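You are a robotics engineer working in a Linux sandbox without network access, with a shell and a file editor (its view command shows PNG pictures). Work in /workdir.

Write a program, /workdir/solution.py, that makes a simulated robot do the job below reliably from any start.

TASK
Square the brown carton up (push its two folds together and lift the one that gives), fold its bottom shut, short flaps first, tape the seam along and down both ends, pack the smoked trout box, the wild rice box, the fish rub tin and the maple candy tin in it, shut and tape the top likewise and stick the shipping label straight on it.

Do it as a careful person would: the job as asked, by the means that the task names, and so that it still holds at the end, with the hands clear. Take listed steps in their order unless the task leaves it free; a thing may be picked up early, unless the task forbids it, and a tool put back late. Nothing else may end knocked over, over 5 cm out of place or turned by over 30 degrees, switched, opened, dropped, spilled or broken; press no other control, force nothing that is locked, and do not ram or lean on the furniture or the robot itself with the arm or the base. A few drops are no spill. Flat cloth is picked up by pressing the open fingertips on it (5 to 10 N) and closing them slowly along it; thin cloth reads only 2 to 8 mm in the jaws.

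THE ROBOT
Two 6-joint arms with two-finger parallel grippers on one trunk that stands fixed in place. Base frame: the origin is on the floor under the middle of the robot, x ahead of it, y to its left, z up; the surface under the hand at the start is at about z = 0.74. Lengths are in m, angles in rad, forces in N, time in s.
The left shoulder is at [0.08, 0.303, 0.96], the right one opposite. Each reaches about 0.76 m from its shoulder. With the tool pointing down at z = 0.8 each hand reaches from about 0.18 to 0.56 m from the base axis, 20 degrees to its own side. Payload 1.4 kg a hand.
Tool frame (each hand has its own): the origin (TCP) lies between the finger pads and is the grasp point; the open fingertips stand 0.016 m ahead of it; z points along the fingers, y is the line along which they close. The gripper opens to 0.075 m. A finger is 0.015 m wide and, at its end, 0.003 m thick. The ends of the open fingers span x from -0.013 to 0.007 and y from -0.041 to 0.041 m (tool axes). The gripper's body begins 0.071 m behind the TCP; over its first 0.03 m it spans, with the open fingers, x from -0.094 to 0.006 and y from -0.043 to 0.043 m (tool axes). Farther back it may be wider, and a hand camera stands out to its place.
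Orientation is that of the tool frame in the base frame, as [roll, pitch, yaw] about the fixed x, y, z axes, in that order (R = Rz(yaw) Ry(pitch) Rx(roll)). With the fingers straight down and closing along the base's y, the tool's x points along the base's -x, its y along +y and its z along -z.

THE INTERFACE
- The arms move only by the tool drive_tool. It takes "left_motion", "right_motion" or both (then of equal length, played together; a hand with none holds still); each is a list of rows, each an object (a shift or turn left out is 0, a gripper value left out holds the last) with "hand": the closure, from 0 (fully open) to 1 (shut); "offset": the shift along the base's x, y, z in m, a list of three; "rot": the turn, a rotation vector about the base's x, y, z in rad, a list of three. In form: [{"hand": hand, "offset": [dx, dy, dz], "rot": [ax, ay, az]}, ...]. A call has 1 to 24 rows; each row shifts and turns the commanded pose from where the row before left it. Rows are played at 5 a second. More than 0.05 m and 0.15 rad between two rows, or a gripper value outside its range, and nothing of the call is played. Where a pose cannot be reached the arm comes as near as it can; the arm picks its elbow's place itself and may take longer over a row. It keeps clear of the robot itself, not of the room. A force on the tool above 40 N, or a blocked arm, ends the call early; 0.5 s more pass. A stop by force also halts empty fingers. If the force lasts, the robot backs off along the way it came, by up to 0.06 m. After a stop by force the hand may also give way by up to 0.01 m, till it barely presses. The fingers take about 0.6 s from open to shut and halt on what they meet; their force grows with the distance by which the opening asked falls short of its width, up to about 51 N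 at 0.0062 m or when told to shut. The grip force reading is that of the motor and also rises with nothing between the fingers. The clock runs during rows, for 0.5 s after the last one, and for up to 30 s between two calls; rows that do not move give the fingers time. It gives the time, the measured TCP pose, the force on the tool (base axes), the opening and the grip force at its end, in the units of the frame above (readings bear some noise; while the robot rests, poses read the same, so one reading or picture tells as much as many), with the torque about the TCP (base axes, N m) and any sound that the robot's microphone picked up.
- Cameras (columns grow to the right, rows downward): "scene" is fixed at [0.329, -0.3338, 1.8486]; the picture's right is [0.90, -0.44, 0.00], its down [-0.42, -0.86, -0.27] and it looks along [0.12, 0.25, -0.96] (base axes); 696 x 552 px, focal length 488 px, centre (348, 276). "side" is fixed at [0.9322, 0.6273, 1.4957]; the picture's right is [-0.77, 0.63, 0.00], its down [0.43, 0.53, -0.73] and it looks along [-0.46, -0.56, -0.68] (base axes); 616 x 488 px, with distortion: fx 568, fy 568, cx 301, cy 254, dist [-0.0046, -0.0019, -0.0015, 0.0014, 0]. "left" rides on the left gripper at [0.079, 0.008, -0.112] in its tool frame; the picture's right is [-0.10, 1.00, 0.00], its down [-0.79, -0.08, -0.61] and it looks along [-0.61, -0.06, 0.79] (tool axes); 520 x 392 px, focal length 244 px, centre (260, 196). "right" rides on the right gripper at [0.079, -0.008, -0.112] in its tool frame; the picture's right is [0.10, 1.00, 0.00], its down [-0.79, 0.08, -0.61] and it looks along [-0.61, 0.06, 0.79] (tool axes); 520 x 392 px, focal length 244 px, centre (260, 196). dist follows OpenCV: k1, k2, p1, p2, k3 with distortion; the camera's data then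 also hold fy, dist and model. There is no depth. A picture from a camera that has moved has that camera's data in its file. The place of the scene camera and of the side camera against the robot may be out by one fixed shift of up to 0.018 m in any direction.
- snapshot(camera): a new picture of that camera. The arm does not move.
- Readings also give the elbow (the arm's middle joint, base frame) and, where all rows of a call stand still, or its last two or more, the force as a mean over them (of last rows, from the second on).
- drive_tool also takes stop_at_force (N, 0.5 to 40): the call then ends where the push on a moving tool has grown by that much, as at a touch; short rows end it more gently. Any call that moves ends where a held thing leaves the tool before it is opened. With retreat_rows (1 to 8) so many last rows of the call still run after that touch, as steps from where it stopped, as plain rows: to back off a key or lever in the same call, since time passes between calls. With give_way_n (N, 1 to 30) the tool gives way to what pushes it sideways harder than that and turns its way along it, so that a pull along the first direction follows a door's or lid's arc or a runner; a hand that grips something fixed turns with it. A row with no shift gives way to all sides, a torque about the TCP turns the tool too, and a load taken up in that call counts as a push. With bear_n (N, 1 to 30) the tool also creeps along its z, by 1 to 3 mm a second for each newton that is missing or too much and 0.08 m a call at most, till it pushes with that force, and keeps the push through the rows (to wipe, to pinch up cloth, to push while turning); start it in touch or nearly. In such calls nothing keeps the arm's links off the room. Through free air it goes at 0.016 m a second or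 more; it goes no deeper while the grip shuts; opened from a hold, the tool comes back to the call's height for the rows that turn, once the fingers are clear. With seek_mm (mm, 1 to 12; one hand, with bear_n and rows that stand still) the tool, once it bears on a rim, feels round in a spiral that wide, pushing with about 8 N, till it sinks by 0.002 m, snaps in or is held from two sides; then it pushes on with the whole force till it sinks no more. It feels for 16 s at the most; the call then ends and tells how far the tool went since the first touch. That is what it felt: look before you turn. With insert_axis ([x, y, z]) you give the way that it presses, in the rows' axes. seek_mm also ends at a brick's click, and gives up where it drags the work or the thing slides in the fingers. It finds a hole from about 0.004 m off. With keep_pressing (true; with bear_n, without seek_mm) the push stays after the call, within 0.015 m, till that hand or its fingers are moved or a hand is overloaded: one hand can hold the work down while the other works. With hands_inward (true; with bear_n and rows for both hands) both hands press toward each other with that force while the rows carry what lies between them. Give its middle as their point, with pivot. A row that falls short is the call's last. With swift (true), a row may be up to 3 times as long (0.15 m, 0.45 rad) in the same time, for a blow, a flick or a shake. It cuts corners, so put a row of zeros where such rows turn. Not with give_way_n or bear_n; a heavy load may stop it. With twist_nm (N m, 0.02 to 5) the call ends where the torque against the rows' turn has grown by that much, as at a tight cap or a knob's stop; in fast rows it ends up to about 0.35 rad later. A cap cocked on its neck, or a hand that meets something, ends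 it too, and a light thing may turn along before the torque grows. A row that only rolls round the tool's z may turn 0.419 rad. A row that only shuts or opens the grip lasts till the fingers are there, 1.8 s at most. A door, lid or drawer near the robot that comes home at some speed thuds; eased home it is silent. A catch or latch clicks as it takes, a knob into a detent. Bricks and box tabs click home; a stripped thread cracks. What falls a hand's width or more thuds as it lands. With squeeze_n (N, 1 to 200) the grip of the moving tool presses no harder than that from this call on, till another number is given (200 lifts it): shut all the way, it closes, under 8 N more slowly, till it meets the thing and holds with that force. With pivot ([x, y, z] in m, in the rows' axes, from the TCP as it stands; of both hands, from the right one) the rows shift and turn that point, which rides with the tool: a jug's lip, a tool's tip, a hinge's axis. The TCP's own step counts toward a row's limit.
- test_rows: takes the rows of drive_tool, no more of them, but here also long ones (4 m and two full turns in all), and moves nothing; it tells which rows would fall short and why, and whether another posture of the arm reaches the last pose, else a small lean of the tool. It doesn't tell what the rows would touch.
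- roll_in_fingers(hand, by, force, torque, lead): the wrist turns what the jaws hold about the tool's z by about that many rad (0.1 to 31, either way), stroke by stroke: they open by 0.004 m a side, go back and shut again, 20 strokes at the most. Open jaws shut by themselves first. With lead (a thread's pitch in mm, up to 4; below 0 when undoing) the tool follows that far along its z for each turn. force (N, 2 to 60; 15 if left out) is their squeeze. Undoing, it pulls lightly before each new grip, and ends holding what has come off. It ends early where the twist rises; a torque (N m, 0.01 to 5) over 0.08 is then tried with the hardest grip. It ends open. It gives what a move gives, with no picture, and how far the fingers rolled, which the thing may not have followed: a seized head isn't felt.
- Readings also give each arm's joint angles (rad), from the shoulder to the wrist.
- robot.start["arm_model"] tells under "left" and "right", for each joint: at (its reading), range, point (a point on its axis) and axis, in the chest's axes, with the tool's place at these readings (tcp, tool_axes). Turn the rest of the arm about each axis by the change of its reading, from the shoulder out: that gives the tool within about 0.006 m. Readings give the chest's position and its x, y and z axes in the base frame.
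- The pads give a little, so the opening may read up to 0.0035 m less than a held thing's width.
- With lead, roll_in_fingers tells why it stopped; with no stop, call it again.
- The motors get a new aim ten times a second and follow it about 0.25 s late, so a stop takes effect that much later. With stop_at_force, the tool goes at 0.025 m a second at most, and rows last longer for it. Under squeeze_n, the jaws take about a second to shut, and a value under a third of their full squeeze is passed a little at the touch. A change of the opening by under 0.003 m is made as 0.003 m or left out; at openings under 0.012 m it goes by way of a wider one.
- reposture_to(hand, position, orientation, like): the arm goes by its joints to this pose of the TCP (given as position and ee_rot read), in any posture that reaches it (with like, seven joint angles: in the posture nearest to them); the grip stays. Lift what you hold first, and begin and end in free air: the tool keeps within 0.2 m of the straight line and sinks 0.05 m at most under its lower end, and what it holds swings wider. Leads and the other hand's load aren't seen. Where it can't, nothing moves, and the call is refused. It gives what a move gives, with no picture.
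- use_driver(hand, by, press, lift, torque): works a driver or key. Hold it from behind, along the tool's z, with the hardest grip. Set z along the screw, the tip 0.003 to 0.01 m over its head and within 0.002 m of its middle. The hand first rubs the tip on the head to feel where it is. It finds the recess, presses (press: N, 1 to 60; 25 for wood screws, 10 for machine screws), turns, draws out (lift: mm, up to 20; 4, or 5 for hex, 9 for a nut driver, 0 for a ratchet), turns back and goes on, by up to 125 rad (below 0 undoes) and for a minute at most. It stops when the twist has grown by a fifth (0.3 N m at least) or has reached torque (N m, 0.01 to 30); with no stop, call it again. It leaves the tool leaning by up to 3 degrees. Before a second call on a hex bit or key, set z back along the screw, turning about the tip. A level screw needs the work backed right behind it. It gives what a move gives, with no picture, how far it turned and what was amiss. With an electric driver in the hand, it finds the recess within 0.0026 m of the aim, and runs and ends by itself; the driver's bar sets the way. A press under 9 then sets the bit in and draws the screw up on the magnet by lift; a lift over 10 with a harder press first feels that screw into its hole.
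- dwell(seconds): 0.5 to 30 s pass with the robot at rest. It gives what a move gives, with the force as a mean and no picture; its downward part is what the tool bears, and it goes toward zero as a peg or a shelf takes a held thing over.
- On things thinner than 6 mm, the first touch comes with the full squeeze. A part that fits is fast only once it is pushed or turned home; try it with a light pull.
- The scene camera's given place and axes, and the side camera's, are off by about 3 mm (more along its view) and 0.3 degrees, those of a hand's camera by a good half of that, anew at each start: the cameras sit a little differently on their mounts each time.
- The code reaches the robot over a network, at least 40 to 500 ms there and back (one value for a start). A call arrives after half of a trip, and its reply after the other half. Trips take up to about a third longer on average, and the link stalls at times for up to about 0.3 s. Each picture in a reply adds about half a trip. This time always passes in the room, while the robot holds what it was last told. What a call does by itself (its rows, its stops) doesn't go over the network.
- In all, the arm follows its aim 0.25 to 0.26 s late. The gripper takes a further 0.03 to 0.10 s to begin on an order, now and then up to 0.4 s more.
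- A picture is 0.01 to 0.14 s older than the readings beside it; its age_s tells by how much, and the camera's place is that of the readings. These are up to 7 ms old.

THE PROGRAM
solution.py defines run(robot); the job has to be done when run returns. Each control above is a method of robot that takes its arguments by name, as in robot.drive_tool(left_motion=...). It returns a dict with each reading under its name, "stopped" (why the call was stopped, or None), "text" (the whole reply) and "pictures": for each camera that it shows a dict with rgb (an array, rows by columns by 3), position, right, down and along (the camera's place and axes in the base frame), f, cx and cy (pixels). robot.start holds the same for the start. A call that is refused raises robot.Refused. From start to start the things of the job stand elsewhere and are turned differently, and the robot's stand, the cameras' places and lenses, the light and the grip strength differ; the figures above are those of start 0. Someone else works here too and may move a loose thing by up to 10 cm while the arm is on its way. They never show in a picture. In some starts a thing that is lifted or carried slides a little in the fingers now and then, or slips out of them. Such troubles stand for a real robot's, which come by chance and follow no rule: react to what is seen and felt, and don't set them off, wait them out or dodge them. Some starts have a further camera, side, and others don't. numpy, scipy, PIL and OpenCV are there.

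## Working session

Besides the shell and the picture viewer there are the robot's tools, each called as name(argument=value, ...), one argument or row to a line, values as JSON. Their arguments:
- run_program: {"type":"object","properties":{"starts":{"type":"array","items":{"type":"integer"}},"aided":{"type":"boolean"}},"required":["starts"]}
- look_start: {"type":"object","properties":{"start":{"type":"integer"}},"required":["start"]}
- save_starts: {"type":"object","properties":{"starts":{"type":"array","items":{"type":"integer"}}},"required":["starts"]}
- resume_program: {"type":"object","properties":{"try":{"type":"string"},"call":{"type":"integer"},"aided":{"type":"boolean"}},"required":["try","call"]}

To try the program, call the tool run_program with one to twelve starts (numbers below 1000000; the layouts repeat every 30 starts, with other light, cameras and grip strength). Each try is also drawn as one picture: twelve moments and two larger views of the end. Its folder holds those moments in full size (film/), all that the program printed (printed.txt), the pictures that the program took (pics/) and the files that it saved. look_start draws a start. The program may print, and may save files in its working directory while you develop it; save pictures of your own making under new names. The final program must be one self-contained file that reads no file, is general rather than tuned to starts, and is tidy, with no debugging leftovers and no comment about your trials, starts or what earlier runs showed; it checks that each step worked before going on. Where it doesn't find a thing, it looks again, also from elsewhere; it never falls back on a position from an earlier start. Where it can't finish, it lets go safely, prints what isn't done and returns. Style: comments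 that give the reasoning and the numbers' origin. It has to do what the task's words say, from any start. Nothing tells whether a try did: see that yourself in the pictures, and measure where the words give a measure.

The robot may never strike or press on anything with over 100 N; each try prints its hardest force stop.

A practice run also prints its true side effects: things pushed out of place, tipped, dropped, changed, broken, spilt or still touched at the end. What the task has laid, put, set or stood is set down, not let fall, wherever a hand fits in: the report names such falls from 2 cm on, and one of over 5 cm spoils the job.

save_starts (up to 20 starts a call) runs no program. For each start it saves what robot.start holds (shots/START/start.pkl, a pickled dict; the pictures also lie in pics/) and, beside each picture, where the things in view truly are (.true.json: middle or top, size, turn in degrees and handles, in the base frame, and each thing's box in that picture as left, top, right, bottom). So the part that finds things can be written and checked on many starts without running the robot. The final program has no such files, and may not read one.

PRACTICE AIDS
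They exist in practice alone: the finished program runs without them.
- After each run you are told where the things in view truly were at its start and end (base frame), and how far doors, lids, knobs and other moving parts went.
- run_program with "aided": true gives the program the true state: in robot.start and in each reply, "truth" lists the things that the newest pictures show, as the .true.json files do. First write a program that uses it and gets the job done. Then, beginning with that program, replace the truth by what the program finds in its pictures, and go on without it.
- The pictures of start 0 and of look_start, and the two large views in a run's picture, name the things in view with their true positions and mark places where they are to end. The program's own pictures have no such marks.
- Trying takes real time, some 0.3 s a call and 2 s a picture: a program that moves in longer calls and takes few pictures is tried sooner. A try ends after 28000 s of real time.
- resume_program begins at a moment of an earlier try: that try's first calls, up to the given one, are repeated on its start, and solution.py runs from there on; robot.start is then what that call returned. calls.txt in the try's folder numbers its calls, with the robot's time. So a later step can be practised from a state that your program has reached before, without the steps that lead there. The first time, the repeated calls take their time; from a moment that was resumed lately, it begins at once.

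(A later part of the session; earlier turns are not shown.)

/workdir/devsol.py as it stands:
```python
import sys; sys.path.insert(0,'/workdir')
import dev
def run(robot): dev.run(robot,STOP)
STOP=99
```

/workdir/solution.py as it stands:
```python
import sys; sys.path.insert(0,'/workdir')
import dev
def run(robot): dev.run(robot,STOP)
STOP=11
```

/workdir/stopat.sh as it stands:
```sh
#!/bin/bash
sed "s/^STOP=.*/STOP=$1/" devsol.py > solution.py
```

resume_program(
  try="117_start130",
  call=639,
  aided=true,
)

```text
start 130: the program ran to its end; ended at 1255 s after 25 calls; force stops 0; side effects: none; picture: runs/118_start130/film.png
truly, at the start (base frame, m): brown carton middle [0.398, 0.083, 0.742], turned -86.0 degrees; smoked trout box middle [0.381, 0.377, 0.754], turned 40.0 degrees; brown carton inside top [0.354, 0.08, 0.823], turned -86.0 degrees; wild rice box middle [0.443, 0.261, 0.758], turned -160.0 degrees; fish rub tin middle [0.597, 0.423, 0.759], turned 168.0 degrees; maple candy tin middle [0.632, 0.306, 0.759], turned 35.0 degrees; shipping label middle [0.397, -0.43, 0.815], turned -128.0 degrees; brown carton back bottom flap middle [0.317, -0.082, 0.751], turned to 0.0 degrees (shut 90.0, open 0.0); brown carton right bottom flap middle [0.323, -0.112, 0.745], turned to -0.0 degrees (shut 90.0, open 0.0); brown carton front bottom flap middle [0.307, 0.077, 0.742], turned to 0.0 degrees (shut 90.0, open 0.0); brown carton back wall middle [0.409, -0.076, 0.751], turned to 178.0 degrees (shut 90.0, open 0.0); brown carton left bottom flap middle [0.309, 0.108, 0.748], turned to 0.0 degrees (shut 90.0, open 0.0); brown carton right wall middle [0.411, -0.107, 0.745], turned to 2.0 degrees (shut 90.0, open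 0.0); brown carton left wall middle [0.396, 0.113, 0.748], turned to 2.0 degrees (shut 90.0, open 0.0); brown carton back top flap middle [0.5, -0.07, 0.751], turned to 0.0 degrees (shut 90.0, open 0.0); brown carton right top flap middle [0.498, -0.101, 0.745], turned to -0.0 degrees (shut 90.0, open 0.0)
truly, at the end (base frame, m): brown carton middle [0.535, -0.106, 0.792], turned -85.0 degrees; smoked trout box middle [0.444, -0.113, 0.757], turned 6.0 degrees; brown carton inside top [0.453, -0.113, 0.748], turned -85.0 degrees; wild rice box middle [0.447, -0.108, 0.789], turned -174.0 degrees; fish rub tin middle [0.41, -0.049, 0.767], turned 72.0 degrees; maple candy tin middle [0.488, -0.037, 0.767], turned -50.0 degrees; shipping label middle [0.416, -0.112, 0.845], turned 5.0 degrees; label feeder middle [0.418, -0.445, 0.777], turned -128.0 degrees
truly, parts that move: brown carton back bottom flap turns from 90 (shut) to 0 (open) degrees: 0 at the start, -20.3 to 90.4 on the way, 90 at the end; brown carton right bottom flap turns from 90 (shut) to 0 (open) degrees: -0 at the start, -0 to 156.2 on the way, 91.4 at the end; brown carton front bottom flap turns from 90 (shut) to 0 (open) degrees: 0 at the start, -0.7 to 90.3 on the way, 90 at the end; brown carton back wall turns from 90 (shut) to 0 (open) degrees: 178 at the start, 45 to 178 on the way, 88.2 at the end; brown carton left bottom flap turns from 90 (shut) to 0 (open) degrees: 0 at the start, -5.4 to 126.7 on the way, 89.7 at the end; brown carton right wall turns from 90 (shut) to 0 (open) degrees: 2 at the start, 2 to 135 on the way, 91.8 at the end; brown carton left wall turns from 90 (shut) to 0 (open) degrees: 2 at the start, 2 to 135 on the way, 91.8 at the end; brown carton back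 top flap turns from 90 (shut) to 0 (open) degrees: 0 at the start, -2.5 to 90.3 on the way, 90.3 at the end
664 ok
```

```bash
cd /workdir
cp sol.py old/sol119.py; rm -f resume/*.pkl; ./stopat.sh 99
```

```text
(no output)
```

run_program(
  starts=[108,150,151,152,153,154,155,156,157,159,162,163],
  aided=true,
)

```text
start 108: the program ran to its end; ended at 1537 s after 676 calls; force stops 0; side effects: none; picture: runs/119_start108/film.png
truly, at the start (base frame, m): smoked trout box middle [0.296, 0.139, 0.754], turned -22.0 degrees; brown carton inside top [0.452, -0.031, 0.823], turned -91.0 degrees; wild rice box middle [0.43, 0.147, 0.758], turned -95.0 degrees; fish rub tin middle [0.504, 0.274, 0.759], turned -51.0 degrees; maple candy tin middle [0.534, 0.186, 0.759], turned -112.0 degrees; shipping label middle [0.367, -0.617, 0.815], turned -50.0 degrees; brown carton left bottom flap middle [0.41, 0.0, 0.748], turned to 0.0 degrees (shut 90.0, open 0.0); brown carton back bottom flap middle [0.402, -0.19, 0.751], turned to 0.0 degrees (shut 90.0, open 0.0); brown carton front bottom flap middle [0.405, -0.03, 0.742], turned to 0.0 degrees (shut 90.0, open 0.0); brown carton right bottom flap middle [0.405, -0.22, 0.745], turned to -0.0 degrees (shut 90.0, open 0.0); brown carton left wall middle [0.497, -0.002, 0.748], turned to 2.0 degrees (shut 90.0, open 0.0); brown carton back wall middle [0.493, -0.192, 0.751], turned to 178.0 degrees (shut 90.0, open 0.0); brown carton right wall middle [0.492, -0.222, 0.745], turned to 2.0 degrees (shut 90.0, open 0.0); brown carton left top flap middle [0.585, -0.004, 0.748], turned to 0.0 degrees (shut 90.0, open 0.0); brown carton back top flap middle [0.584, -0.194, 0.751], turned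 to 0.0 degrees (shut 90.0, open 0.0); brown carton front top flap middle [0.588, -0.034, 0.742], turned to 0.0 degrees (shut 90.0, open 0.0)
truly, at the end (base frame, m): brown carton middle [0.535, -0.105, 0.792], turned -86.0 degrees; smoked trout box middle [0.447, -0.111, 0.757], turned 4.0 degrees; brown carton inside top [0.454, -0.111, 0.748], turned -86.0 degrees; wild rice box middle [0.45, -0.109, 0.789], turned -174.0 degrees; maple candy tin middle [0.484, -0.044, 0.767], turned 163.0 degrees; shipping label middle [0.415, -0.11, 0.845], turned 5.0 degrees; label feeder middle [0.387, -0.6, 0.777], turned -50.0 degrees; blue tape gun middle [0.447, -0.397, 0.769], turned 8.0 degrees
truly, parts that move: brown carton left bottom flap turns from 90 (shut) to 0 (open) degrees: 0 at the start, -5.2 to 128.1 on the way, 89.7 at the end; brown carton back bottom flap turns from 90 (shut) to 0 (open) degrees: 0 at the start, -18.4 to 90.4 on the way, 90 at the end; brown carton front bottom flap turns from 90 (shut) to 0 (open) degrees: 0 at the start, -1.5 to 90.3 on the way, 90 at the end; brown carton right bottom flap turns from 90 (shut) to 0 (open) degrees: -0 at the start, -0.1 to 155.3 on the way, 89.7 at the end; brown carton left wall turns from 90 (shut) to 0 (open) degrees: 2 at the start, 2 to 135 on the way, 91.8 at the end; brown carton back wall turns from 90 (shut) to 0 (open) degrees: 178 at the start, 45 to 178 on the way, 88.2 at the end; brown carton right wall turns from 90 (shut) to 0 (open) degrees: 2 at the start, 2 to 135 on the way, 91.8 at the end; brown carton left top flap turns from 90 (shut) to 0 (open) degrees: 0 at the start, -5.4 to 125.7 on the way, 90 at the end
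676 ok

start 150: the program ran to its end; ended at 1215 s after 647 calls; force stops 0; side effects: none; picture: runs/119_start150/film.png
truly, at the start (base frame, m): brown carton middle [0.484, 0.089, 0.742], turned -100.0 degrees; smoked trout box middle [0.32, 0.256, 0.754], turned 103.0 degrees; brown carton inside top [0.441, 0.097, 0.823], turned -100.0 degrees; wild rice box middle [0.38, 0.427, 0.758], turned 137.0 degrees; fish rub tin middle [0.491, 0.428, 0.759], turned 173.0 degrees; maple candy tin middle [0.535, 0.306, 0.759], turned -6.0 degrees; shipping label middle [0.385, -0.496, 0.815], turned -65.0 degrees; label feeder middle [0.409, -0.485, 0.777], turned -65.0 degrees; blue tape gun middle [0.51, -0.295, 0.769], turned -8.0 degrees; brown carton right bottom flap middle [0.365, -0.082, 0.745], turned to -0.0 degrees (shut 90.0, open 0.0); brown carton right wall middle [0.451, -0.098, 0.745], turned to 2.0 degrees (shut 90.0, open 0.0); brown carton back bottom flap middle [0.366, -0.052, 0.751], turned to 0.0 degrees (shut 90.0, open 0.0); brown carton back wall middle [0.456, -0.068, 0.751], turned to 178.0 degrees (shut 90.0, open 0.0); brown carton back top flap middle [0.546, -0.084, 0.751], turned to 0.0 degrees (shut 90.0, open 0.0)
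truly, at the end (base frame, m): brown carton middle [0.53, -0.052, 0.792], turned -85.0 degrees; smoked trout box middle [0.436, -0.059, 0.757], turned 6.0 degrees; brown carton inside top [0.448, -0.06, 0.748], turned -85.0 degrees; wild rice box middle [0.441, -0.056, 0.789], turned 5.0 degrees; fish rub tin middle [0.403, 0.006, 0.767], turned 88.0 degrees; maple candy tin middle [0.482, 0.016, 0.767], turned -91.0 degrees; shipping label middle [0.411, -0.059, 0.845], turned 5.0 degrees; label feeder middle [0.409, -0.485, 0.777], turned -65.0 degrees
truly, parts that move: brown carton right bottom flap turns from 90 (shut) to 0 (open) degrees: -0 at the start, -0 to 95 on the way, 91.2 at the end; brown carton right wall turns from 90 (shut) to 0 (open) degrees: 2 at the start, 2 to 135 on the way, 91.8 at the end; brown carton back bottom flap turns from 90 (shut) to 0 (open) degrees: 0 at the start, -19.2 to 90.6 on the way, 90 at the end; brown carton back wall turns from 90 (shut) to 0 (open) degrees: 178 at the start, 45 to 178 on the way, 88.2 at the end; brown carton back top flap turns from 90 (shut) to 0 (open) degrees: 0 at the start, -3.4 to 90.3 on the way, 90.3 at the end; brown carton left bottom flap turns from 90 (shut) to 0 (open) degrees: 0 at the start, -5.5 to 128.6 on the way, 89.7 at the end; brown carton front bottom flap turns from 90 (shut) to 0 (open) degrees: 0 at the start, 0 to 90.3 on the way, 90 at the end; brown carton left wall turns from 90 (shut) to 0 (open) degrees: 2 at the start, 2 to 135 on the way, 91.8 at the end
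647 ok

start 151: the program ran to its end; ended at 1244 s after 643 calls; force stops 0; side effects: none; picture: runs/119_start151/film.png
truly, at the start (base frame, m): brown carton middle [0.499, -0.005, 0.742], turned -125.0 degrees; smoked trout box middle [0.35, 0.322, 0.754], turned -91.0 degrees; brown carton inside top [0.462, 0.02, 0.823], turned -125.0 degrees; wild rice box middle [0.446, 0.196, 0.758], turned 177.0 degrees; fish rub tin middle [0.564, 0.247, 0.759], turned -124.0 degrees; maple candy tin middle [0.447, 0.302, 0.759], turned -160.0 degrees; shipping label middle [0.434, -0.541, 0.815], turned -64.0 degrees; brown carton back bottom flap middle [0.333, -0.084, 0.751], turned to 0.0 degrees (shut 90.0, open 0.0); brown carton back wall middle [0.407, -0.137, 0.751], turned to 178.0 degrees (shut 90.0, open 0.0); brown carton front bottom flap middle [0.424, 0.047, 0.742], turned to 0.0 degrees (shut 90.0, open 0.0); brown carton left bottom flap middle [0.445, 0.069, 0.748], turned to 0.0 degrees (shut 90.0, open 0.0); brown carton back top flap middle [0.482, -0.189, 0.751], turned to 0.0 degrees (shut 90.0, open 0.0); brown carton left wall middle [0.516, 0.019, 0.748], turned to 2.0 degrees (shut 90.0, open 0.0); brown carton front top flap middle [0.574, -0.058, 0.742], turned to 0.0 degrees (shut 90.0, open 0.0); brown carton left top flap middle [0.588, -0.031, 0.748], turned to 0.0 degrees (shut 90.0, open 0.0); blue tape gun middle [0.521, -0.344, 0.769], turned -10.0 degrees
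truly, at the end (base frame, m): brown carton middle [0.534, -0.103, 0.792], turned -85.0 degrees; smoked trout box middle [0.447, -0.109, 0.757], turned -175.0 degrees; brown carton inside top [0.453, -0.109, 0.748], turned -85.0 degrees; wild rice box middle [0.445, -0.107, 0.789], turned -174.0 degrees; fish rub tin middle [0.41, -0.043, 0.767], turned 131.0 degrees; maple candy tin middle [0.491, -0.035, 0.767], turned 115.0 degrees; shipping label middle [0.421, -0.108, 0.845], turned 4.0 degrees; label feeder middle [0.458, -0.529, 0.777], turned -64.0 degrees
truly, parts that move: brown carton back bottom flap turns from 90 (shut) to 0 (open) degrees: 0 at the start, -20.8 to 90.6 on the way, 90 at the end; brown carton back wall turns from 90 (shut) to 0 (open) degrees: 178 at the start, 45 to 178 on the way, 88.3 at the end; brown carton front bottom flap turns from 90 (shut) to 0 (open) degrees: 0 at the start, -1 to 90.3 on the way, 90 at the end; brown carton left bottom flap turns from 90 (shut) to 0 (open) degrees: 0 at the start, -5.5 to 127.2 on the way, 89.7 at the end; brown carton back top flap turns from 90 (shut) to 0 (open) degrees: 0 at the start, -1.7 to 90.3 on the way, 90.3 at the end; brown carton left wall turns from 90 (shut) to 0 (open) degrees: 2 at the start, 2 to 135 on the way, 91.7 at the end; brown carton front top flap turns from 90 (shut) to 0 (open) degrees: 0 at the start, -1.1 to 90.4 on the way, 90.2 at the end; brown carton left top flap turns from 90 (shut) to 0 (open) degrees: 0 at the start, -5.2 to 123.3 on the way, 90 at the end
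643 ok

start 152: the program ran to its end; ended at 1173 s after 614 calls; force stops 0; side effects: none; picture: runs/119_start152/film.png
truly, at the start (base frame, m): brown carton middle [0.442, -0.005, 0.742], turned -77.0 degrees; smoked trout box middle [0.325, 0.241, 0.754], turned 119.0 degrees; brown carton inside top [0.399, -0.016, 0.823], turned -77.0 degrees; wild rice box middle [0.462, 0.412, 0.758], turned 36.0 degrees; fish rub tin middle [0.47, 0.195, 0.759], turned 95.0 degrees; maple candy tin middle [0.607, 0.275, 0.759], turned 88.0 degrees; shipping label middle [0.553, -0.555, 0.815], turned -110.0 degrees; blue tape gun middle [0.405, -0.379, 0.769], turned 1.0 degrees; label feeder middle [0.577, -0.564, 0.777], turned -110.0 degrees; brown carton left wall middle [0.435, 0.024, 0.748], turned to 2.0 degrees (shut 90.0, open 0.0); brown carton left bottom flap middle [0.35, 0.004, 0.748], turned to 0.0 degrees (shut 90.0, open 0.0); brown carton left top flap middle [0.52, 0.044, 0.748], turned to 0.0 degrees (shut 90.0, open 0.0); brown carton front bottom flap middle [0.353, -0.026, 0.742], turned to 0.0 degrees (shut 90.0, open 0.0); brown carton front top flap middle [0.531, 0.015, 0.742], turned to 0.0 degrees (shut 90.0, open 0.0); brown carton right bottom flap middle [0.4, -0.21, 0.745], turned to -0.0 degrees (shut 90.0, open 0.0); brown carton back bottom flap middle [0.39, -0.182, 0.751], turned to 0.0 degrees (shut 90.0, open 0.0)
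truly, at the end (base frame, m): brown carton middle [0.534, -0.106, 0.792], turned -86.0 degrees; smoked trout box middle [0.445, -0.11, 0.757], turned -175.0 degrees; brown carton inside top [0.453, -0.112, 0.748], turned -86.0 degrees; wild rice box middle [0.452, -0.109, 0.789], turned 4.0 degrees; fish rub tin middle [0.411, -0.045, 0.767], turned 9.0 degrees; maple candy tin middle [0.489, -0.04, 0.767], turned 4.0 degrees; shipping label middle [0.418, -0.119, 0.845], turned 4.0 degrees; blue tape gun middle [0.402, -0.381, 0.769], turned 1.0 degrees
truly, parts that move: brown carton left wall turns from 90 (shut) to 0 (open) degrees: 2 at the start, 2 to 135 on the way, 91.8 at the end; brown carton left bottom flap turns from 90 (shut) to 0 (open) degrees: 0 at the start, -5.4 to 128.9 on the way, 89.7 at the end; brown carton left top flap turns from 90 (shut) to 0 (open) degrees: 0 at the start, -5.6 to 126.1 on the way, 89.9 at the end; brown carton front bottom flap turns from 90 (shut) to 0 (open) degrees: 0 at the start, -0.5 to 90.3 on the way, 90 at the end; brown carton front top flap turns from 90 (shut) to 0 (open) degrees: 0 at the start, -0.4 to 90.4 on the way, 90.1 at the end; brown carton right bottom flap turns from 90 (shut) to 0 (open) degrees: -0 at the start, -0 to 155.3 on the way, 91 at the end; brown carton back bottom flap turns from 90 (shut) to 0 (open) degrees: 0 at the start, -19.5 to 90.7 on the way, 90 at the end; brown carton back wall turns from 90 (shut) to 0 (open) degrees: 178 at the start, 45 to 178 on the way, 88.2 at the end
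614 ok

start 153: the program ran to its end; ended at 1120 s after 597 calls; force stops 0; side effects: none; picture: runs/119_start153/film.png
truly, at the start (base frame, m): brown carton middle [0.33, 0.155, 0.742], turned -81.0 degrees; smoked trout box middle [0.346, 0.468, 0.754], turned 93.0 degrees; brown carton inside top [0.286, 0.148, 0.823], turned -81.0 degrees; wild rice box middle [0.483, 0.363, 0.758], turned -87.0 degrees; fish rub tin middle [0.586, 0.361, 0.759], turned -23.0 degrees; maple candy tin middle [0.469, 0.506, 0.759], turned 66.0 degrees; shipping label middle [0.55, -0.364, 0.815], turned -86.0 degrees; brown carton back bottom flap middle [0.265, -0.017, 0.751], turned to 0.0 degrees (shut 90.0, open 0.0); brown carton back wall middle [0.355, -0.003, 0.751], turned to 178.0 degrees (shut 90.0, open 0.0); brown carton front bottom flap middle [0.24, 0.14, 0.742], turned to 0.0 degrees (shut 90.0, open 0.0); brown carton left bottom flap middle [0.239, 0.171, 0.748], turned to 0.0 degrees (shut 90.0, open 0.0); brown carton left wall middle [0.325, 0.185, 0.748], turned to 2.0 degrees (shut 90.0, open 0.0); brown carton back top flap middle [0.445, 0.011, 0.751], turned to 0.0 degrees (shut 90.0, open 0.0); brown carton front top flap middle [0.42, 0.169, 0.742], turned to 0.0 degrees (shut 90.0, open 0.0); brown carton left top flap middle [0.412, 0.198, 0.748], turned to 0.0 degrees (shut 90.0, open 0.0); blue tape gun middle [0.43, -0.203, 0.769], turned 1.0 degrees
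truly, at the end (base frame, m): brown carton middle [0.529, 0.045, 0.792], turned -86.0 degrees; smoked trout box middle [0.443, 0.039, 0.757], turned 4.0 degrees; brown carton inside top [0.447, 0.039, 0.748], turned -86.0 degrees; wild rice box middle [0.443, 0.042, 0.789], turned -176.0 degrees; fish rub tin middle [0.404, 0.103, 0.767], turned -110.0 degrees; maple candy tin middle [0.484, 0.106, 0.767], turned -20.0 degrees; shipping label middle [0.41, 0.042, 0.845], turned 3.0 degrees
truly, parts that move: brown carton back bottom flap turns from 90 (shut) to 0 (open) degrees: 0 at the start, -20.3 to 90.6 on the way, 90 at the end; brown carton back wall turns from 90 (shut) to 0 (open) degrees: 178 at the start, 45 to 178 on the way, 88.3 at the end; brown carton front bottom flap turns from 90 (shut) to 0 (open) degrees: 0 at the start, -1.2 to 90.3 on the way, 90 at the end; brown carton left bottom flap turns from 90 (shut) to 0 (open) degrees: 0 at the start, -5.7 to 128.8 on the way, 89.7 at the end; brown carton left wall turns from 90 (shut) to 0 (open) degrees: 2 at the start, 2 to 135 on the way, 91.7 at the end; brown carton back top flap turns from 90 (shut) to 0 (open) degrees: 0 at the start, -3.1 to 90.3 on the way, 90.3 at the end; brown carton front top flap turns from 90 (shut) to 0 (open) degrees: 0 at the start, -0.5 to 90.4 on the way, 90.2 at the end; brown carton left top flap turns from 90 (shut) to 0 (open) degrees: 0 at the start, -5.1 to 124.7 on the way, 90 at the end
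597 ok

start 154: the program ran to its end; ended at 482 s after 248 calls; force stops 0; side effects: post gun on the floor; picture: runs/119_start154/film.png
truly, at the start (base frame, m): brown carton middle [0.456, 0.113, 0.742], turned -69.0 degrees; smoked trout box middle [0.378, 0.35, 0.754], turned -134.0 degrees; brown carton inside top [0.414, 0.097, 0.823], turned -69.0 degrees; wild rice box middle [0.607, 0.438, 0.758], turned 165.0 degrees; fish rub tin middle [0.671, 0.315, 0.759], turned 22.0 degrees; maple candy tin middle [0.566, 0.336, 0.759], turned 69.0 degrees; shipping label middle [0.581, -0.513, 0.815], turned -94.0 degrees; brown carton front bottom flap middle [0.371, 0.08, 0.742], turned to 0.0 degrees (shut 90.0, open 0.0); brown carton left bottom flap middle [0.363, 0.109, 0.748], turned to 0.0 degrees (shut 90.0, open 0.0); brown carton back bottom flap middle [0.429, -0.069, 0.751], turned to 0.0 degrees (shut 90.0, open 0.0); brown carton left wall middle [0.445, 0.141, 0.748], turned to 2.0 degrees (shut 90.0, open 0.0); brown carton back wall middle [0.514, -0.036, 0.751], turned to 178.0 degrees (shut 90.0, open 0.0); brown carton right wall middle [0.525, -0.064, 0.745], turned to 2.0 degrees (shut 90.0, open 0.0); brown carton left top flap middle [0.526, 0.173, 0.748], turned to 0.0 degrees (shut 90.0, open 0.0); brown carton front top flap middle [0.541, 0.146, 0.742], turned to 0.0 degrees (shut 90.0, open 0.0); brown carton back top flap middle [0.599, -0.003, 0.751], turned to 0.0 degrees (shut 90.0, open 0.0)
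truly, at the end (base frame, m): brown carton middle [0.365, -0.111, 0.871], turned -90.0 degrees; smoked trout box middle [0.378, 0.35, 0.754], turned -134.0 degrees; brown carton inside top [0.447, -0.111, 0.916], turned -90.0 degrees; wild rice box middle [0.493, 0.447, 0.758], turned -180.0 degrees; fish rub tin middle [0.339, 0.44, 0.759], turned 22.0 degrees; maple candy tin middle [0.566, 0.336, 0.759], turned 69.0 degrees; shipping label middle [0.581, -0.513, 0.815], turned -94.0 degrees
truly, parts that move: brown carton front bottom flap turns from 90 (shut) to 0 (open) degrees: 0 at the start, -1.4 to 90.4 on the way, 53.4 at the end; brown carton left bottom flap turns from 90 (shut) to 0 (open) degrees: 0 at the start, -5.9 to 127.2 on the way, 88.4 at the end; brown carton back bottom flap turns from 90 (shut) to 0 (open) degrees: 0 at the start, -19.5 to 90.4 on the way, 52.2 at the end; brown carton left wall turns from 90 (shut) to 0 (open) degrees: 2 at the start, 2 to 135 on the way, 91.4 at the end; brown carton back wall turns from 90 (shut) to 0 (open) degrees: 178 at the start, 45 to 178 on the way, 88.6 at the end; brown carton right wall turns from 90 (shut) to 0 (open) degrees: 2 at the start, 2 to 135 on the way, 92.2 at the end; brown carton left top flap turns from 90 (shut) to 0 (open) degrees: 0 at the start, 0 to 0 on the way, 0 at the end; brown carton front top flap turns from 90 (shut) to 0 (open) degrees: 0 at the start, 0 to 2 on the way, 0.5 at the end
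246 FAILED the tape gun is nowhere to be seen @perform:2435 tape_bottom:2171 tape_seam:2157 use_gun:2111 lay_tape:2060 fetch_gun:2001 take_gun:1312 find:1018

start 155: the program ran to its end; ended at 1161 s after 637 calls; force stops 0; side effects: none; picture: runs/119_start155/film.png
truly, at the start (base frame, m): brown carton middle [0.498, 0.147, 0.742], turned -103.0 degrees; smoked trout box middle [0.314, 0.424, 0.754], turned 12.0 degrees; brown carton inside top [0.455, 0.157, 0.823], turned -103.0 degrees; wild rice box middle [0.476, 0.348, 0.758], turned -121.0 degrees; fish rub tin middle [0.323, 0.285, 0.759], turned -102.0 degrees; maple candy tin middle [0.31, 0.178, 0.759], turned -116.0 degrees; shipping label middle [0.365, -0.429, 0.815], turned -109.0 degrees; brown carton back bottom flap middle [0.373, 0.012, 0.751], turned to 0.0 degrees (shut 90.0, open 0.0); brown carton back wall middle [0.462, -0.009, 0.751], turned to 178.0 degrees (shut 90.0, open 0.0); brown carton front bottom flap middle [0.409, 0.168, 0.742], turned to 0.0 degrees (shut 90.0, open 0.0); brown carton left bottom flap middle [0.42, 0.196, 0.748], turned to 0.0 degrees (shut 90.0, open 0.0); brown carton back top flap middle [0.551, -0.029, 0.751], turned to 0.0 degrees (shut 90.0, open 0.0); blue tape gun middle [0.431, -0.237, 0.769], turned 3.0 degrees; brown carton left wall middle [0.505, 0.176, 0.748], turned to 2.0 degrees (shut 90.0, open 0.0); brown carton front top flap middle [0.587, 0.126, 0.742], turned to 0.0 degrees (shut 90.0, open 0.0); brown carton left top flap middle [0.59, 0.157, 0.748], turned to 0.0 degrees (shut 90.0, open 0.0)
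truly, at the end (base frame, m): brown carton middle [0.524, 0.008, 0.792], turned -87.0 degrees; smoked trout box middle [0.437, 0.002, 0.757], turned 3.0 degrees; brown carton inside top [0.443, 0.003, 0.748], turned -87.0 degrees; wild rice box middle [0.432, 0.001, 0.789], turned -177.0 degrees; fish rub tin middle [0.401, 0.067, 0.767], turned 171.0 degrees; maple candy tin middle [0.485, 0.075, 0.767], turned 152.0 degrees; shipping label middle [0.405, 0.002, 0.845], turned 2.0 degrees; label feeder middle [0.39, -0.437, 0.777], turned -109.0 degrees
truly, parts that move: brown carton back bottom flap turns from 90 (shut) to 0 (open) degrees: 0 at the start, -19.9 to 90.6 on the way, 90 at the end; brown carton back wall turns from 90 (shut) to 0 (open) degrees: 178 at the start, 45 to 178 on the way, 88.3 at the end; brown carton front bottom flap turns from 90 (shut) to 0 (open) degrees: 0 at the start, -1.5 to 90.3 on the way, 90 at the end; brown carton left bottom flap turns from 90 (shut) to 0 (open) degrees: 0 at the start, -5.6 to 128.5 on the way, 89.7 at the end; brown carton back top flap turns from 90 (shut) to 0 (open) degrees: 0 at the start, -1.5 to 90.3 on the way, 90.3 at the end; brown carton left wall turns from 90 (shut) to 0 (open) degrees: 2 at the start, 2 to 135 on the way, 91.7 at the end; brown carton front top flap turns from 90 (shut) to 0 (open) degrees: 0 at the start, -2.2 to 90.4 on the way, 90.2 at the end; brown carton left top flap turns from 90 (shut) to 0 (open) degrees: 0 at the start, -4.8 to 123.9 on the way, 90 at the end
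637 ok

start 156: the program ran to its end; ended at 1164 s after 604 calls; force stops 0; side effects: none; picture: runs/119_start156/film.png
truly, at the start (base frame, m): brown carton middle [0.468, 0.098, 0.742], turned -81.0 degrees; smoked trout box middle [0.306, 0.443, 0.754], turned -101.0 degrees; brown carton inside top [0.424, 0.09, 0.823], turned -81.0 degrees; wild rice box middle [0.491, 0.323, 0.758], turned 97.0 degrees; fish rub tin middle [0.423, 0.432, 0.759], turned 29.0 degrees; maple candy tin middle [0.53, 0.439, 0.759], turned -96.0 degrees; shipping label middle [0.374, -0.471, 0.815], turned -88.0 degrees; label feeder middle [0.4, -0.47, 0.777], turned -88.0 degrees; blue tape gun middle [0.432, -0.274, 0.769], turned 22.0 degrees; brown carton left bottom flap middle [0.377, 0.113, 0.748], turned to 0.0 degrees (shut 90.0, open 0.0); brown carton left wall middle [0.463, 0.127, 0.748], turned to 2.0 degrees (shut 90.0, open 0.0); brown carton front bottom flap middle [0.378, 0.083, 0.742], turned to 0.0 degrees (shut 90.0, open 0.0); brown carton left top flap middle [0.55, 0.141, 0.748], turned to 0.0 degrees (shut 90.0, open 0.0); brown carton right bottom flap middle [0.413, -0.104, 0.745], turned to -0.0 degrees (shut 90.0, open 0.0); brown carton front top flap middle [0.558, 0.112, 0.742], turned to 0.0 degrees (shut 90.0, open 0.0); brown carton back bottom flap middle [0.404, -0.075, 0.751], turned to 0.0 degrees (shut 90.0, open 0.0)
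truly, at the end (base frame, m): brown carton middle [0.528, -0.018, 0.792], turned -86.0 degrees; smoked trout box middle [0.439, -0.024, 0.757], turned -176.0 degrees; brown carton inside top [0.446, -0.024, 0.748], turned -86.0 degrees; wild rice box middle [0.436, -0.021, 0.789], turned 4.0 degrees; fish rub tin middle [0.402, 0.042, 0.767], turned -56.0 degrees; maple candy tin middle [0.478, 0.046, 0.767], turned -161.0 degrees; shipping label middle [0.409, -0.025, 0.845], turned 3.0 degrees; label feeder middle [0.4, -0.47, 0.777], turned -88.0 degrees
truly, parts that move: brown carton left bottom flap turns from 90 (shut) to 0 (open) degrees: 0 at the start, -6 to 128.2 on the way, 89.7 at the end; brown carton left wall turns from 90 (shut) to 0 (open) degrees: 2 at the start, 2 to 135 on the way, 91.8 at the end; brown carton front bottom flap turns from 90 (shut) to 0 (open) degrees: 0 at the start, -1.3 to 90.3 on the way, 90 at the end; brown carton left top flap turns from 90 (shut) to 0 (open) degrees: 0 at the start, -6.5 to 125.6 on the way, 89.9 at the end; brown carton right bottom flap turns from 90 (shut) to 0 (open) degrees: -0 at the start, -0 to 154.2 on the way, 90.3 at the end; brown carton front top flap turns from 90 (shut) to 0 (open) degrees: 0 at the start, 0 to 90.4 on the way, 90.2 at the end; brown carton back bottom flap turns from 90 (shut) to 0 (open) degrees: 0 at the start, -19.5 to 90.6 on the way, 90 at the end; brown carton back wall turns from 90 (shut) to 0 (open) degrees: 178 at the start, 45 to 178 on the way, 88.2 at the end
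604 ok

start 157: the program ran to its end; ended at 1192 s after 676 calls; force stops 0; side effects: none; picture: runs/119_start157/film.png
truly, at the start (base frame, m): brown carton middle [0.429, 0.0, 0.742], turned -81.0 degrees; smoked trout box middle [0.351, 0.425, 0.754], turned -100.0 degrees; brown carton inside top [0.385, -0.006, 0.823], turned -81.0 degrees; wild rice box middle [0.614, 0.388, 0.758], turned 32.0 degrees; fish rub tin middle [0.291, 0.184, 0.759], turned -152.0 degrees; maple candy tin middle [0.405, 0.288, 0.759], turned 40.0 degrees; shipping label middle [0.381, -0.528, 0.815], turned -74.0 degrees; brown carton front bottom flap middle [0.338, -0.013, 0.742], turned to 0.0 degrees (shut 90.0, open 0.0); brown carton back bottom flap middle [0.362, -0.172, 0.751], turned to 0.0 degrees (shut 90.0, open 0.0); brown carton left bottom flap middle [0.338, 0.017, 0.748], turned to 0.0 degrees (shut 90.0, open 0.0); brown carton left wall middle [0.424, 0.03, 0.748], turned to 2.0 degrees (shut 90.0, open 0.0); brown carton back wall middle [0.453, -0.158, 0.751], turned to 178.0 degrees (shut 90.0, open 0.0); brown carton front top flap middle [0.519, 0.014, 0.742], turned to 0.0 degrees (shut 90.0, open 0.0); brown carton left top flap middle [0.511, 0.043, 0.748], turned to 0.0 degrees (shut 90.0, open 0.0); brown carton back top flap middle [0.543, -0.144, 0.751], turned to 0.0 degrees (shut 90.0, open 0.0); brown carton right top flap middle [0.543, -0.175, 0.745], turned to -0.0 degrees (shut 90.0, open 0.0)
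truly, at the end (base frame, m): brown carton middle [0.536, -0.073, 0.792], turned -83.0 degrees; smoked trout box middle [0.449, -0.083, 0.757], turned -173.0 degrees; brown carton inside top [0.455, -0.083, 0.748], turned -83.0 degrees; wild rice box middle [0.447, -0.082, 0.789], turned 7.0 degrees; fish rub tin middle [0.409, -0.02, 0.767], turned 125.0 degrees; maple candy tin middle [0.486, -0.008, 0.767], turned -43.0 degrees; shipping label middle [0.426, -0.082, 0.845], turned 7.0 degrees; label feeder middle [0.405, -0.521, 0.777], turned -73.0 degrees
truly, parts that move: brown carton front bottom flap turns from 90 (shut) to 0 (open) degrees: 0 at the start, 0 to 90.3 on the way, 90 at the end; brown carton back bottom flap turns from 90 (shut) to 0 (open) degrees: 0 at the start, -17.7 to 90.4 on the way, 90 at the end; brown carton left bottom flap turns from 90 (shut) to 0 (open) degrees: 0 at the start, -5.6 to 125.5 on the way, 89.7 at the end; brown carton left wall turns from 90 (shut) to 0 (open) degrees: 2 at the start, 2 to 135 on the way, 91.8 at the end; brown carton back wall turns from 90 (shut) to 0 (open) degrees: 178 at the start, 45 to 178 on the way, 88.2 at the end; brown carton front top flap turns from 90 (shut) to 0 (open) degrees: 0 at the start, -2 to 90.4 on the way, 90.2 at the end; brown carton left top flap turns from 90 (shut) to 0 (open) degrees: 0 at the start, -6.7 to 125.4 on the way, 89.9 at the end; brown carton back top flap turns from 90 (shut) to 0 (open) degrees: 0 at the start, -2.7 to 90.3 on the way, 90.2 at the end
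676 ok

start 159: the program ran to its end; ended at 1232 s after 640 calls; force stops 0; side effects: none; picture: runs/119_start159/film.png
truly, at the start (base frame, m): smoked trout box middle [0.494, 0.433, 0.754], turned 149.0 degrees; brown carton inside top [0.414, 0.105, 0.823], turned -108.0 degrees; wild rice box middle [0.677, 0.391, 0.758], turned -89.0 degrees; fish rub tin middle [0.527, 0.288, 0.759], turned 164.0 degrees; maple candy tin middle [0.344, 0.409, 0.759], turned -23.0 degrees; shipping label middle [0.437, -0.426, 0.815], turned -93.0 degrees; brown carton back bottom flap middle [0.32, -0.032, 0.751], turned to 0.0 degrees (shut 90.0, open 0.0); brown carton back wall middle [0.407, -0.061, 0.751], turned to 178.0 degrees (shut 90.0, open 0.0); brown carton front bottom flap middle [0.369, 0.12, 0.742], turned to 0.0 degrees (shut 90.0, open 0.0); brown carton left bottom flap middle [0.382, 0.147, 0.748], turned to 0.0 degrees (shut 90.0, open 0.0); brown carton back top flap middle [0.494, -0.089, 0.751], turned to 0.0 degrees (shut 90.0, open 0.0); brown carton right top flap middle [0.481, -0.116, 0.745], turned to -0.0 degrees (shut 90.0, open 0.0); brown carton left wall middle [0.466, 0.12, 0.748], turned to 2.0 degrees (shut 90.0, open 0.0); brown carton front top flap middle [0.543, 0.063, 0.742], turned to 0.0 degrees (shut 90.0, open 0.0); brown carton left top flap middle [0.549, 0.093, 0.748], turned to 0.0 degrees (shut 90.0, open 0.0); blue tape gun middle [0.519, -0.24, 0.769], turned 2.0 degrees
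truly, at the end (base frame, m): brown carton middle [0.529, 0.005, 0.792], turned -86.0 degrees; smoked trout box middle [0.439, 0.001, 0.757], turned -175.0 degrees; brown carton inside top [0.447, 0.0, 0.748], turned -86.0 degrees; wild rice box middle [0.441, 0.005, 0.789], turned -175.0 degrees; fish rub tin middle [0.404, 0.069, 0.767], turned 91.0 degrees; maple candy tin middle [0.482, 0.073, 0.767], turned -109.0 degrees; shipping label middle [0.403, -0.004, 0.845], turned 3.0 degrees; label feeder middle [0.463, -0.428, 0.777], turned -93.0 degrees
truly, parts that move: brown carton back bottom flap turns from 90 (shut) to 0 (open) degrees: 0 at the start, -19.1 to 90.4 on the way, 90 at the end; brown carton back wall turns from 90 (shut) to 0 (open) degrees: 178 at the start, 45 to 178 on the way, 88.1 at the end; brown carton front bottom flap turns from 90 (shut) to 0 (open) degrees: 0 at the start, -1.5 to 90.3 on the way, 90 at the end; brown carton left bottom flap turns from 90 (shut) to 0 (open) degrees: 0 at the start, -5.6 to 128.2 on the way, 89.7 at the end; brown carton back top flap turns from 90 (shut) to 0 (open) degrees: 0 at the start, -1.6 to 90.3 on the way, 90.1 at the end; brown carton right top flap turns from 90 (shut) to 0 (open) degrees: -0 at the start, -0.1 to 156.5 on the way, 95.3 at the end; brown carton left wall turns from 90 (shut) to 0 (open) degrees: 2 at the start, 2 to 135 on the way, 91.9 at the end; brown carton front top flap turns from 90 (shut) to 0 (open) degrees: 0 at the start, -1 to 90.4 on the way, 90.1 at the end
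640 ok

start 162: the program ran to its end; ended at 1212 s after 612 calls; force stops 0; side effects: none; picture: runs/119_start162/film.png
truly, at the start (base frame, m): brown carton middle [0.43, 0.05, 0.742], turned -90.0 degrees; smoked trout box middle [0.292, 0.349, 0.754], turned 48.0 degrees; brown carton inside top [0.385, 0.05, 0.823], turned -90.0 degrees; wild rice box middle [0.604, 0.256, 0.758], turned -47.0 degrees; fish rub tin middle [0.402, 0.338, 0.759], turned 66.0 degrees; maple candy tin middle [0.419, 0.21, 0.759], turned -169.0 degrees; shipping label middle [0.435, -0.48, 0.815], turned -90.0 degrees; brown carton back bottom flap middle [0.339, -0.11, 0.751], turned to 0.0 degrees (shut 90.0, open 0.0); brown carton front bottom flap middle [0.339, 0.05, 0.742], turned to 0.0 degrees (shut 90.0, open 0.0); brown carton left bottom flap middle [0.343, 0.08, 0.748], turned to 0.0 degrees (shut 90.0, open 0.0); brown carton back wall middle [0.43, -0.11, 0.751], turned to 178.0 degrees (shut 90.0, open 0.0); brown carton left wall middle [0.43, 0.08, 0.748], turned to 2.0 degrees (shut 90.0, open 0.0); brown carton left top flap middle [0.517, 0.08, 0.748], turned to 0.0 degrees (shut 90.0, open 0.0); brown carton back top flap middle [0.521, -0.11, 0.751], turned to 0.0 degrees (shut 90.0, open 0.0); brown carton front top flap middle [0.521, 0.05, 0.742], turned to 0.0 degrees (shut 90.0, open 0.0); blue tape gun middle [0.429, -0.32, 0.769], turned 0.0 degrees
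truly, at the end (base frame, m): brown carton middle [0.53, -0.069, 0.792], turned -85.0 degrees; smoked trout box middle [0.439, -0.076, 0.757], turned 6.0 degrees; wild rice box middle [0.441, -0.073, 0.789], turned 6.0 degrees; fish rub tin middle [0.401, -0.01, 0.767], turned -16.0 degrees; maple candy tin middle [0.482, -0.002, 0.767], turned 109.0 degrees; shipping label middle [0.408, -0.083, 0.845], turned 5.0 degrees; label feeder middle [0.461, -0.48, 0.777], turned -90.0 degrees
truly, parts that move: brown carton back bottom flap turns from 90 (shut) to 0 (open) degrees: 0 at the start, -19.5 to 90.4 on the way, 90 at the end; brown carton front bottom flap turns from 90 (shut) to 0 (open) degrees: 0 at the start, -1.3 to 90.3 on the way, 90 at the end; brown carton left bottom flap turns from 90 (shut) to 0 (open) degrees: 0 at the start, -5.4 to 129.7 on the way, 89.7 at the end; brown carton back wall turns from 90 (shut) to 0 (open) degrees: 178 at the start, 45 to 178 on the way, 88.2 at the end; brown carton left wall turns from 90 (shut) to 0 (open) degrees: 2 at the start, 2 to 135 on the way, 91.8 at the end; brown carton left top flap turns from 90 (shut) to 0 (open) degrees: 0 at the start, -5.7 to 126 on the way, 90 at the end; brown carton back top flap turns from 90 (shut) to 0 (open) degrees: 0 at the start, -2.3 to 90.3 on the way, 90.3 at the end; brown carton front top flap turns from 90 (shut) to 0 (open) degrees: 0 at the start, -1.2 to 90.4 on the way, 90.2 at the end
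612 ok

start 163: the program ran to its end; ended at 1160 s after 643 calls; force stops 0; side effects: none; picture: runs/119_start163/film.png
truly, at the start (base frame, m): brown carton middle [0.312, 0.102, 0.742], turned -63.0 degrees; smoked trout box middle [0.251, 0.348, 0.754], turned -104.0 degrees; brown carton inside top [0.272, 0.082, 0.823], turned -63.0 degrees; wild rice box middle [0.362, 0.378, 0.758], turned -118.0 degrees; fish rub tin middle [0.48, 0.46, 0.759], turned -114.0 degrees; maple candy tin middle [0.536, 0.276, 0.759], turned -4.0 degrees; shipping label middle [0.328, -0.447, 0.815], turned -62.0 degrees; brown carton front bottom flap middle [0.231, 0.06, 0.742], turned to 0.0 degrees (shut 90.0, open 0.0); brown carton left bottom flap middle [0.221, 0.089, 0.748], turned to 0.0 degrees (shut 90.0, open 0.0); brown carton back bottom flap middle [0.303, -0.082, 0.751], turned to 0.0 degrees (shut 90.0, open 0.0); brown carton left wall middle [0.299, 0.129, 0.748], turned to 2.0 degrees (shut 90.0, open 0.0); brown carton back wall middle [0.385, -0.041, 0.751], turned to 178.0 degrees (shut 90.0, open 0.0); brown carton front top flap middle [0.394, 0.143, 0.742], turned to 0.0 degrees (shut 90.0, open 0.0); brown carton left top flap middle [0.377, 0.168, 0.748], turned to 0.0 degrees (shut 90.0, open 0.0); brown carton back top flap middle [0.466, 0.0, 0.751], turned to 0.0 degrees (shut 90.0, open 0.0); blue tape gun middle [0.415, -0.248, 0.769], turned 3.0 degrees
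truly, at the end (base frame, m): brown carton middle [0.53, -0.002, 0.792], turned -88.0 degrees; smoked trout box middle [0.439, -0.002, 0.757], turned -178.0 degrees; brown carton inside top [0.448, -0.004, 0.748], turned -88.0 degrees; wild rice box middle [0.443, 0.001, 0.789], turned -178.0 degrees; fish rub tin middle [0.406, 0.064, 0.767], turned 158.0 degrees; maple candy tin middle [0.481, 0.069, 0.767], turned -92.0 degrees; shipping label middle [0.414, 0.001, 0.845], turned 2.0 degrees; label feeder middle [0.351, -0.435, 0.777], turned -62.0 degrees
truly, parts that move: brown carton front bottom flap turns from 90 (shut) to 0 (open) degrees: 0 at the start, -0.6 to 90.3 on the way, 90 at the end; brown carton left bottom flap turns from 90 (shut) to 0 (open) degrees: 0 at the start, -5.9 to 128.4 on the way, 89.7 at the end; brown carton back bottom flap turns from 90 (shut) to 0 (open) degrees: 0 at the start, -19.7 to 90.6 on the way, 90 at the end; brown carton left wall turns from 90 (shut) to 0 (open) degrees: 2 at the start, 2 to 135 on the way, 91.3 at the end; brown carton back wall turns from 90 (shut) to 0 (open) degrees: 178 at the start, 45 to 178 on the way, 88.7 at the end; brown carton front top flap turns from 90 (shut) to 0 (open) degrees: 0 at the start, -0.9 to 90.5 on the way, 90.2 at the end; brown carton left top flap turns from 90 (shut) to 0 (open) degrees: 0 at the start, -4.9 to 124.6 on the way, 90 at the end; brown carton back top flap turns from 90 (shut) to 0 (open) degrees: 0 at the start, -2.5 to 90.3 on the way, 90.3 at the end
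643 ok
```

```bash
cd /workdir; ./lg 119_154 205 246 | cut -c1-170
```

```text
205 press_over:1849 L[-9,-1,-7 r3 w60.3] R[-3,1,-3 r1] c 446,-107,871 h-0.3 t90 w92 B[90 94 90 66] 
206 press_over:1849 L[-7,-2,9 r2 w60.3] D89 R[0,1,-2 r0] c 450,-107,871 h0.0 t90 w92 B[90 94 90 66] T[0 - - 2] 
207 press_over:1854 L[-7,-2,9 r2 w60.3] D89 c 450,-107,871 h0.0 t90 w92 B[90 94 90 66] T[0 - - 3] 
208 press_over:1856 L[-2,-1,-9 r2 w60.5] R[-1,2,-1 r0] c 449,-107,871 h0.0 t90 w92 B[89 94 85 60] T[0 - - 2] 
209 press_over:1856 L[-2,-1,-3 r1 w60.5] R[-2,1,-2 r0] c 448,-107,871 h-0.3 t90 w92 B[89 94 57 60] 
210 press_over:1856 L[-1,-2,-4 r1 w60.5] R[-1,1,-2 r0] c 448,-107,871 h-0.3 t90 w92 B[89 94 52 60] 
211 fold_near_flap:1904 L[-2,-2,-4 r1 w60.5] R[1,1,-6 r1] c 448,-107,871 h-0.3 t90 w92 B[89 94 52 51] 
== 5 tape its bottom (call 211, 414 s)
213 see_while_held:1815 R[-1,2,-1 r0] 
214 = fit_carton (445,-108 h0.3 (54.6 52.3 96.7 95 3.25) 0.516) T c 448,-107,871 h-0.3 t90 w92 B[89 94 52 51]
215 hold_seam:1920 L[-1,-1,-8 r2 w57.4] 
217 hold_seam:1922 L[0,-1,10 r1 w57.1] D96 B[90 94 90 90] 
218 = fit_carton (444,-108 h0.7 () 0.712) T B[90 94 90 90]
219 = spot_gun 259,-275 h-60.8 T -
221 take_gun:1326 R[0,1,-1 r0 w54.5] c 446,-107,871 h-0.3 t90 w92 B[90 94 90 90] G 262,-267,769 y-60 t0 
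222 = share still_there 0.067
222 = still_there True 
223 reach:436 R[-1,1,-1 r0 w54.5] B[90 94 90 90] 
225 take_gun:1329 R[0,1,0 r0 w21.8] B[90 94 90 90] G 259,-269,769 y-60 t0 
227 take_gun:1333 R[7,-2,10 r3] c 448,-114,871 h-0.8 t90 w92 B[90 94 90 89] G - heard: thudheard: thud
228 take_gun:1336 R[-7,3,-4 r2] B[90 94 90 89] G - 
229 take_gun:1336 R[-8,2,-5 r2 w55.3] 
230 take_gun:1337 R[-13,2,-11 r3 w55.3] 
232 take_gun:1311 R[-10,6,-14 r4 w55.3] 
233 = spot_gun None T -
234 find:1014 R[-2,1,2 r0 w75.1] B[90 94 90 89] 
235 = spot_gun None right T -
236 find:1014 R[-1,-1,-1 r1 w75.1] 
237 = spot_gun None right T -
238 find:1014 R[-3,-3,1 r1 w75.1] 
239 = spot_gun None right T -
240 find:1014 R[-4,-4,0 r1 w75.1] c 448,-114,871 h-0.8 t90 w92 B[90 94 90 89] 
241 = spot_gun None right T -
242 find:1014 R[-3,-2,-1 r1 w75.1] B[90 94 90 89] 
243 = spot_gun None right T -
244 find:1016 R[-1,0,1 r1 w75.1] 
246 lay_tape:2081 L[-5,8,-13 r3] G - 
== 246 FAILED the tape gun is nowhere to be seen @perform:2435 tape_bottom:2171 tape_seam:2157 use_gun:2111 lay_tape:2060 fetch_gun:2001 take_gun:1312 find:1018
```

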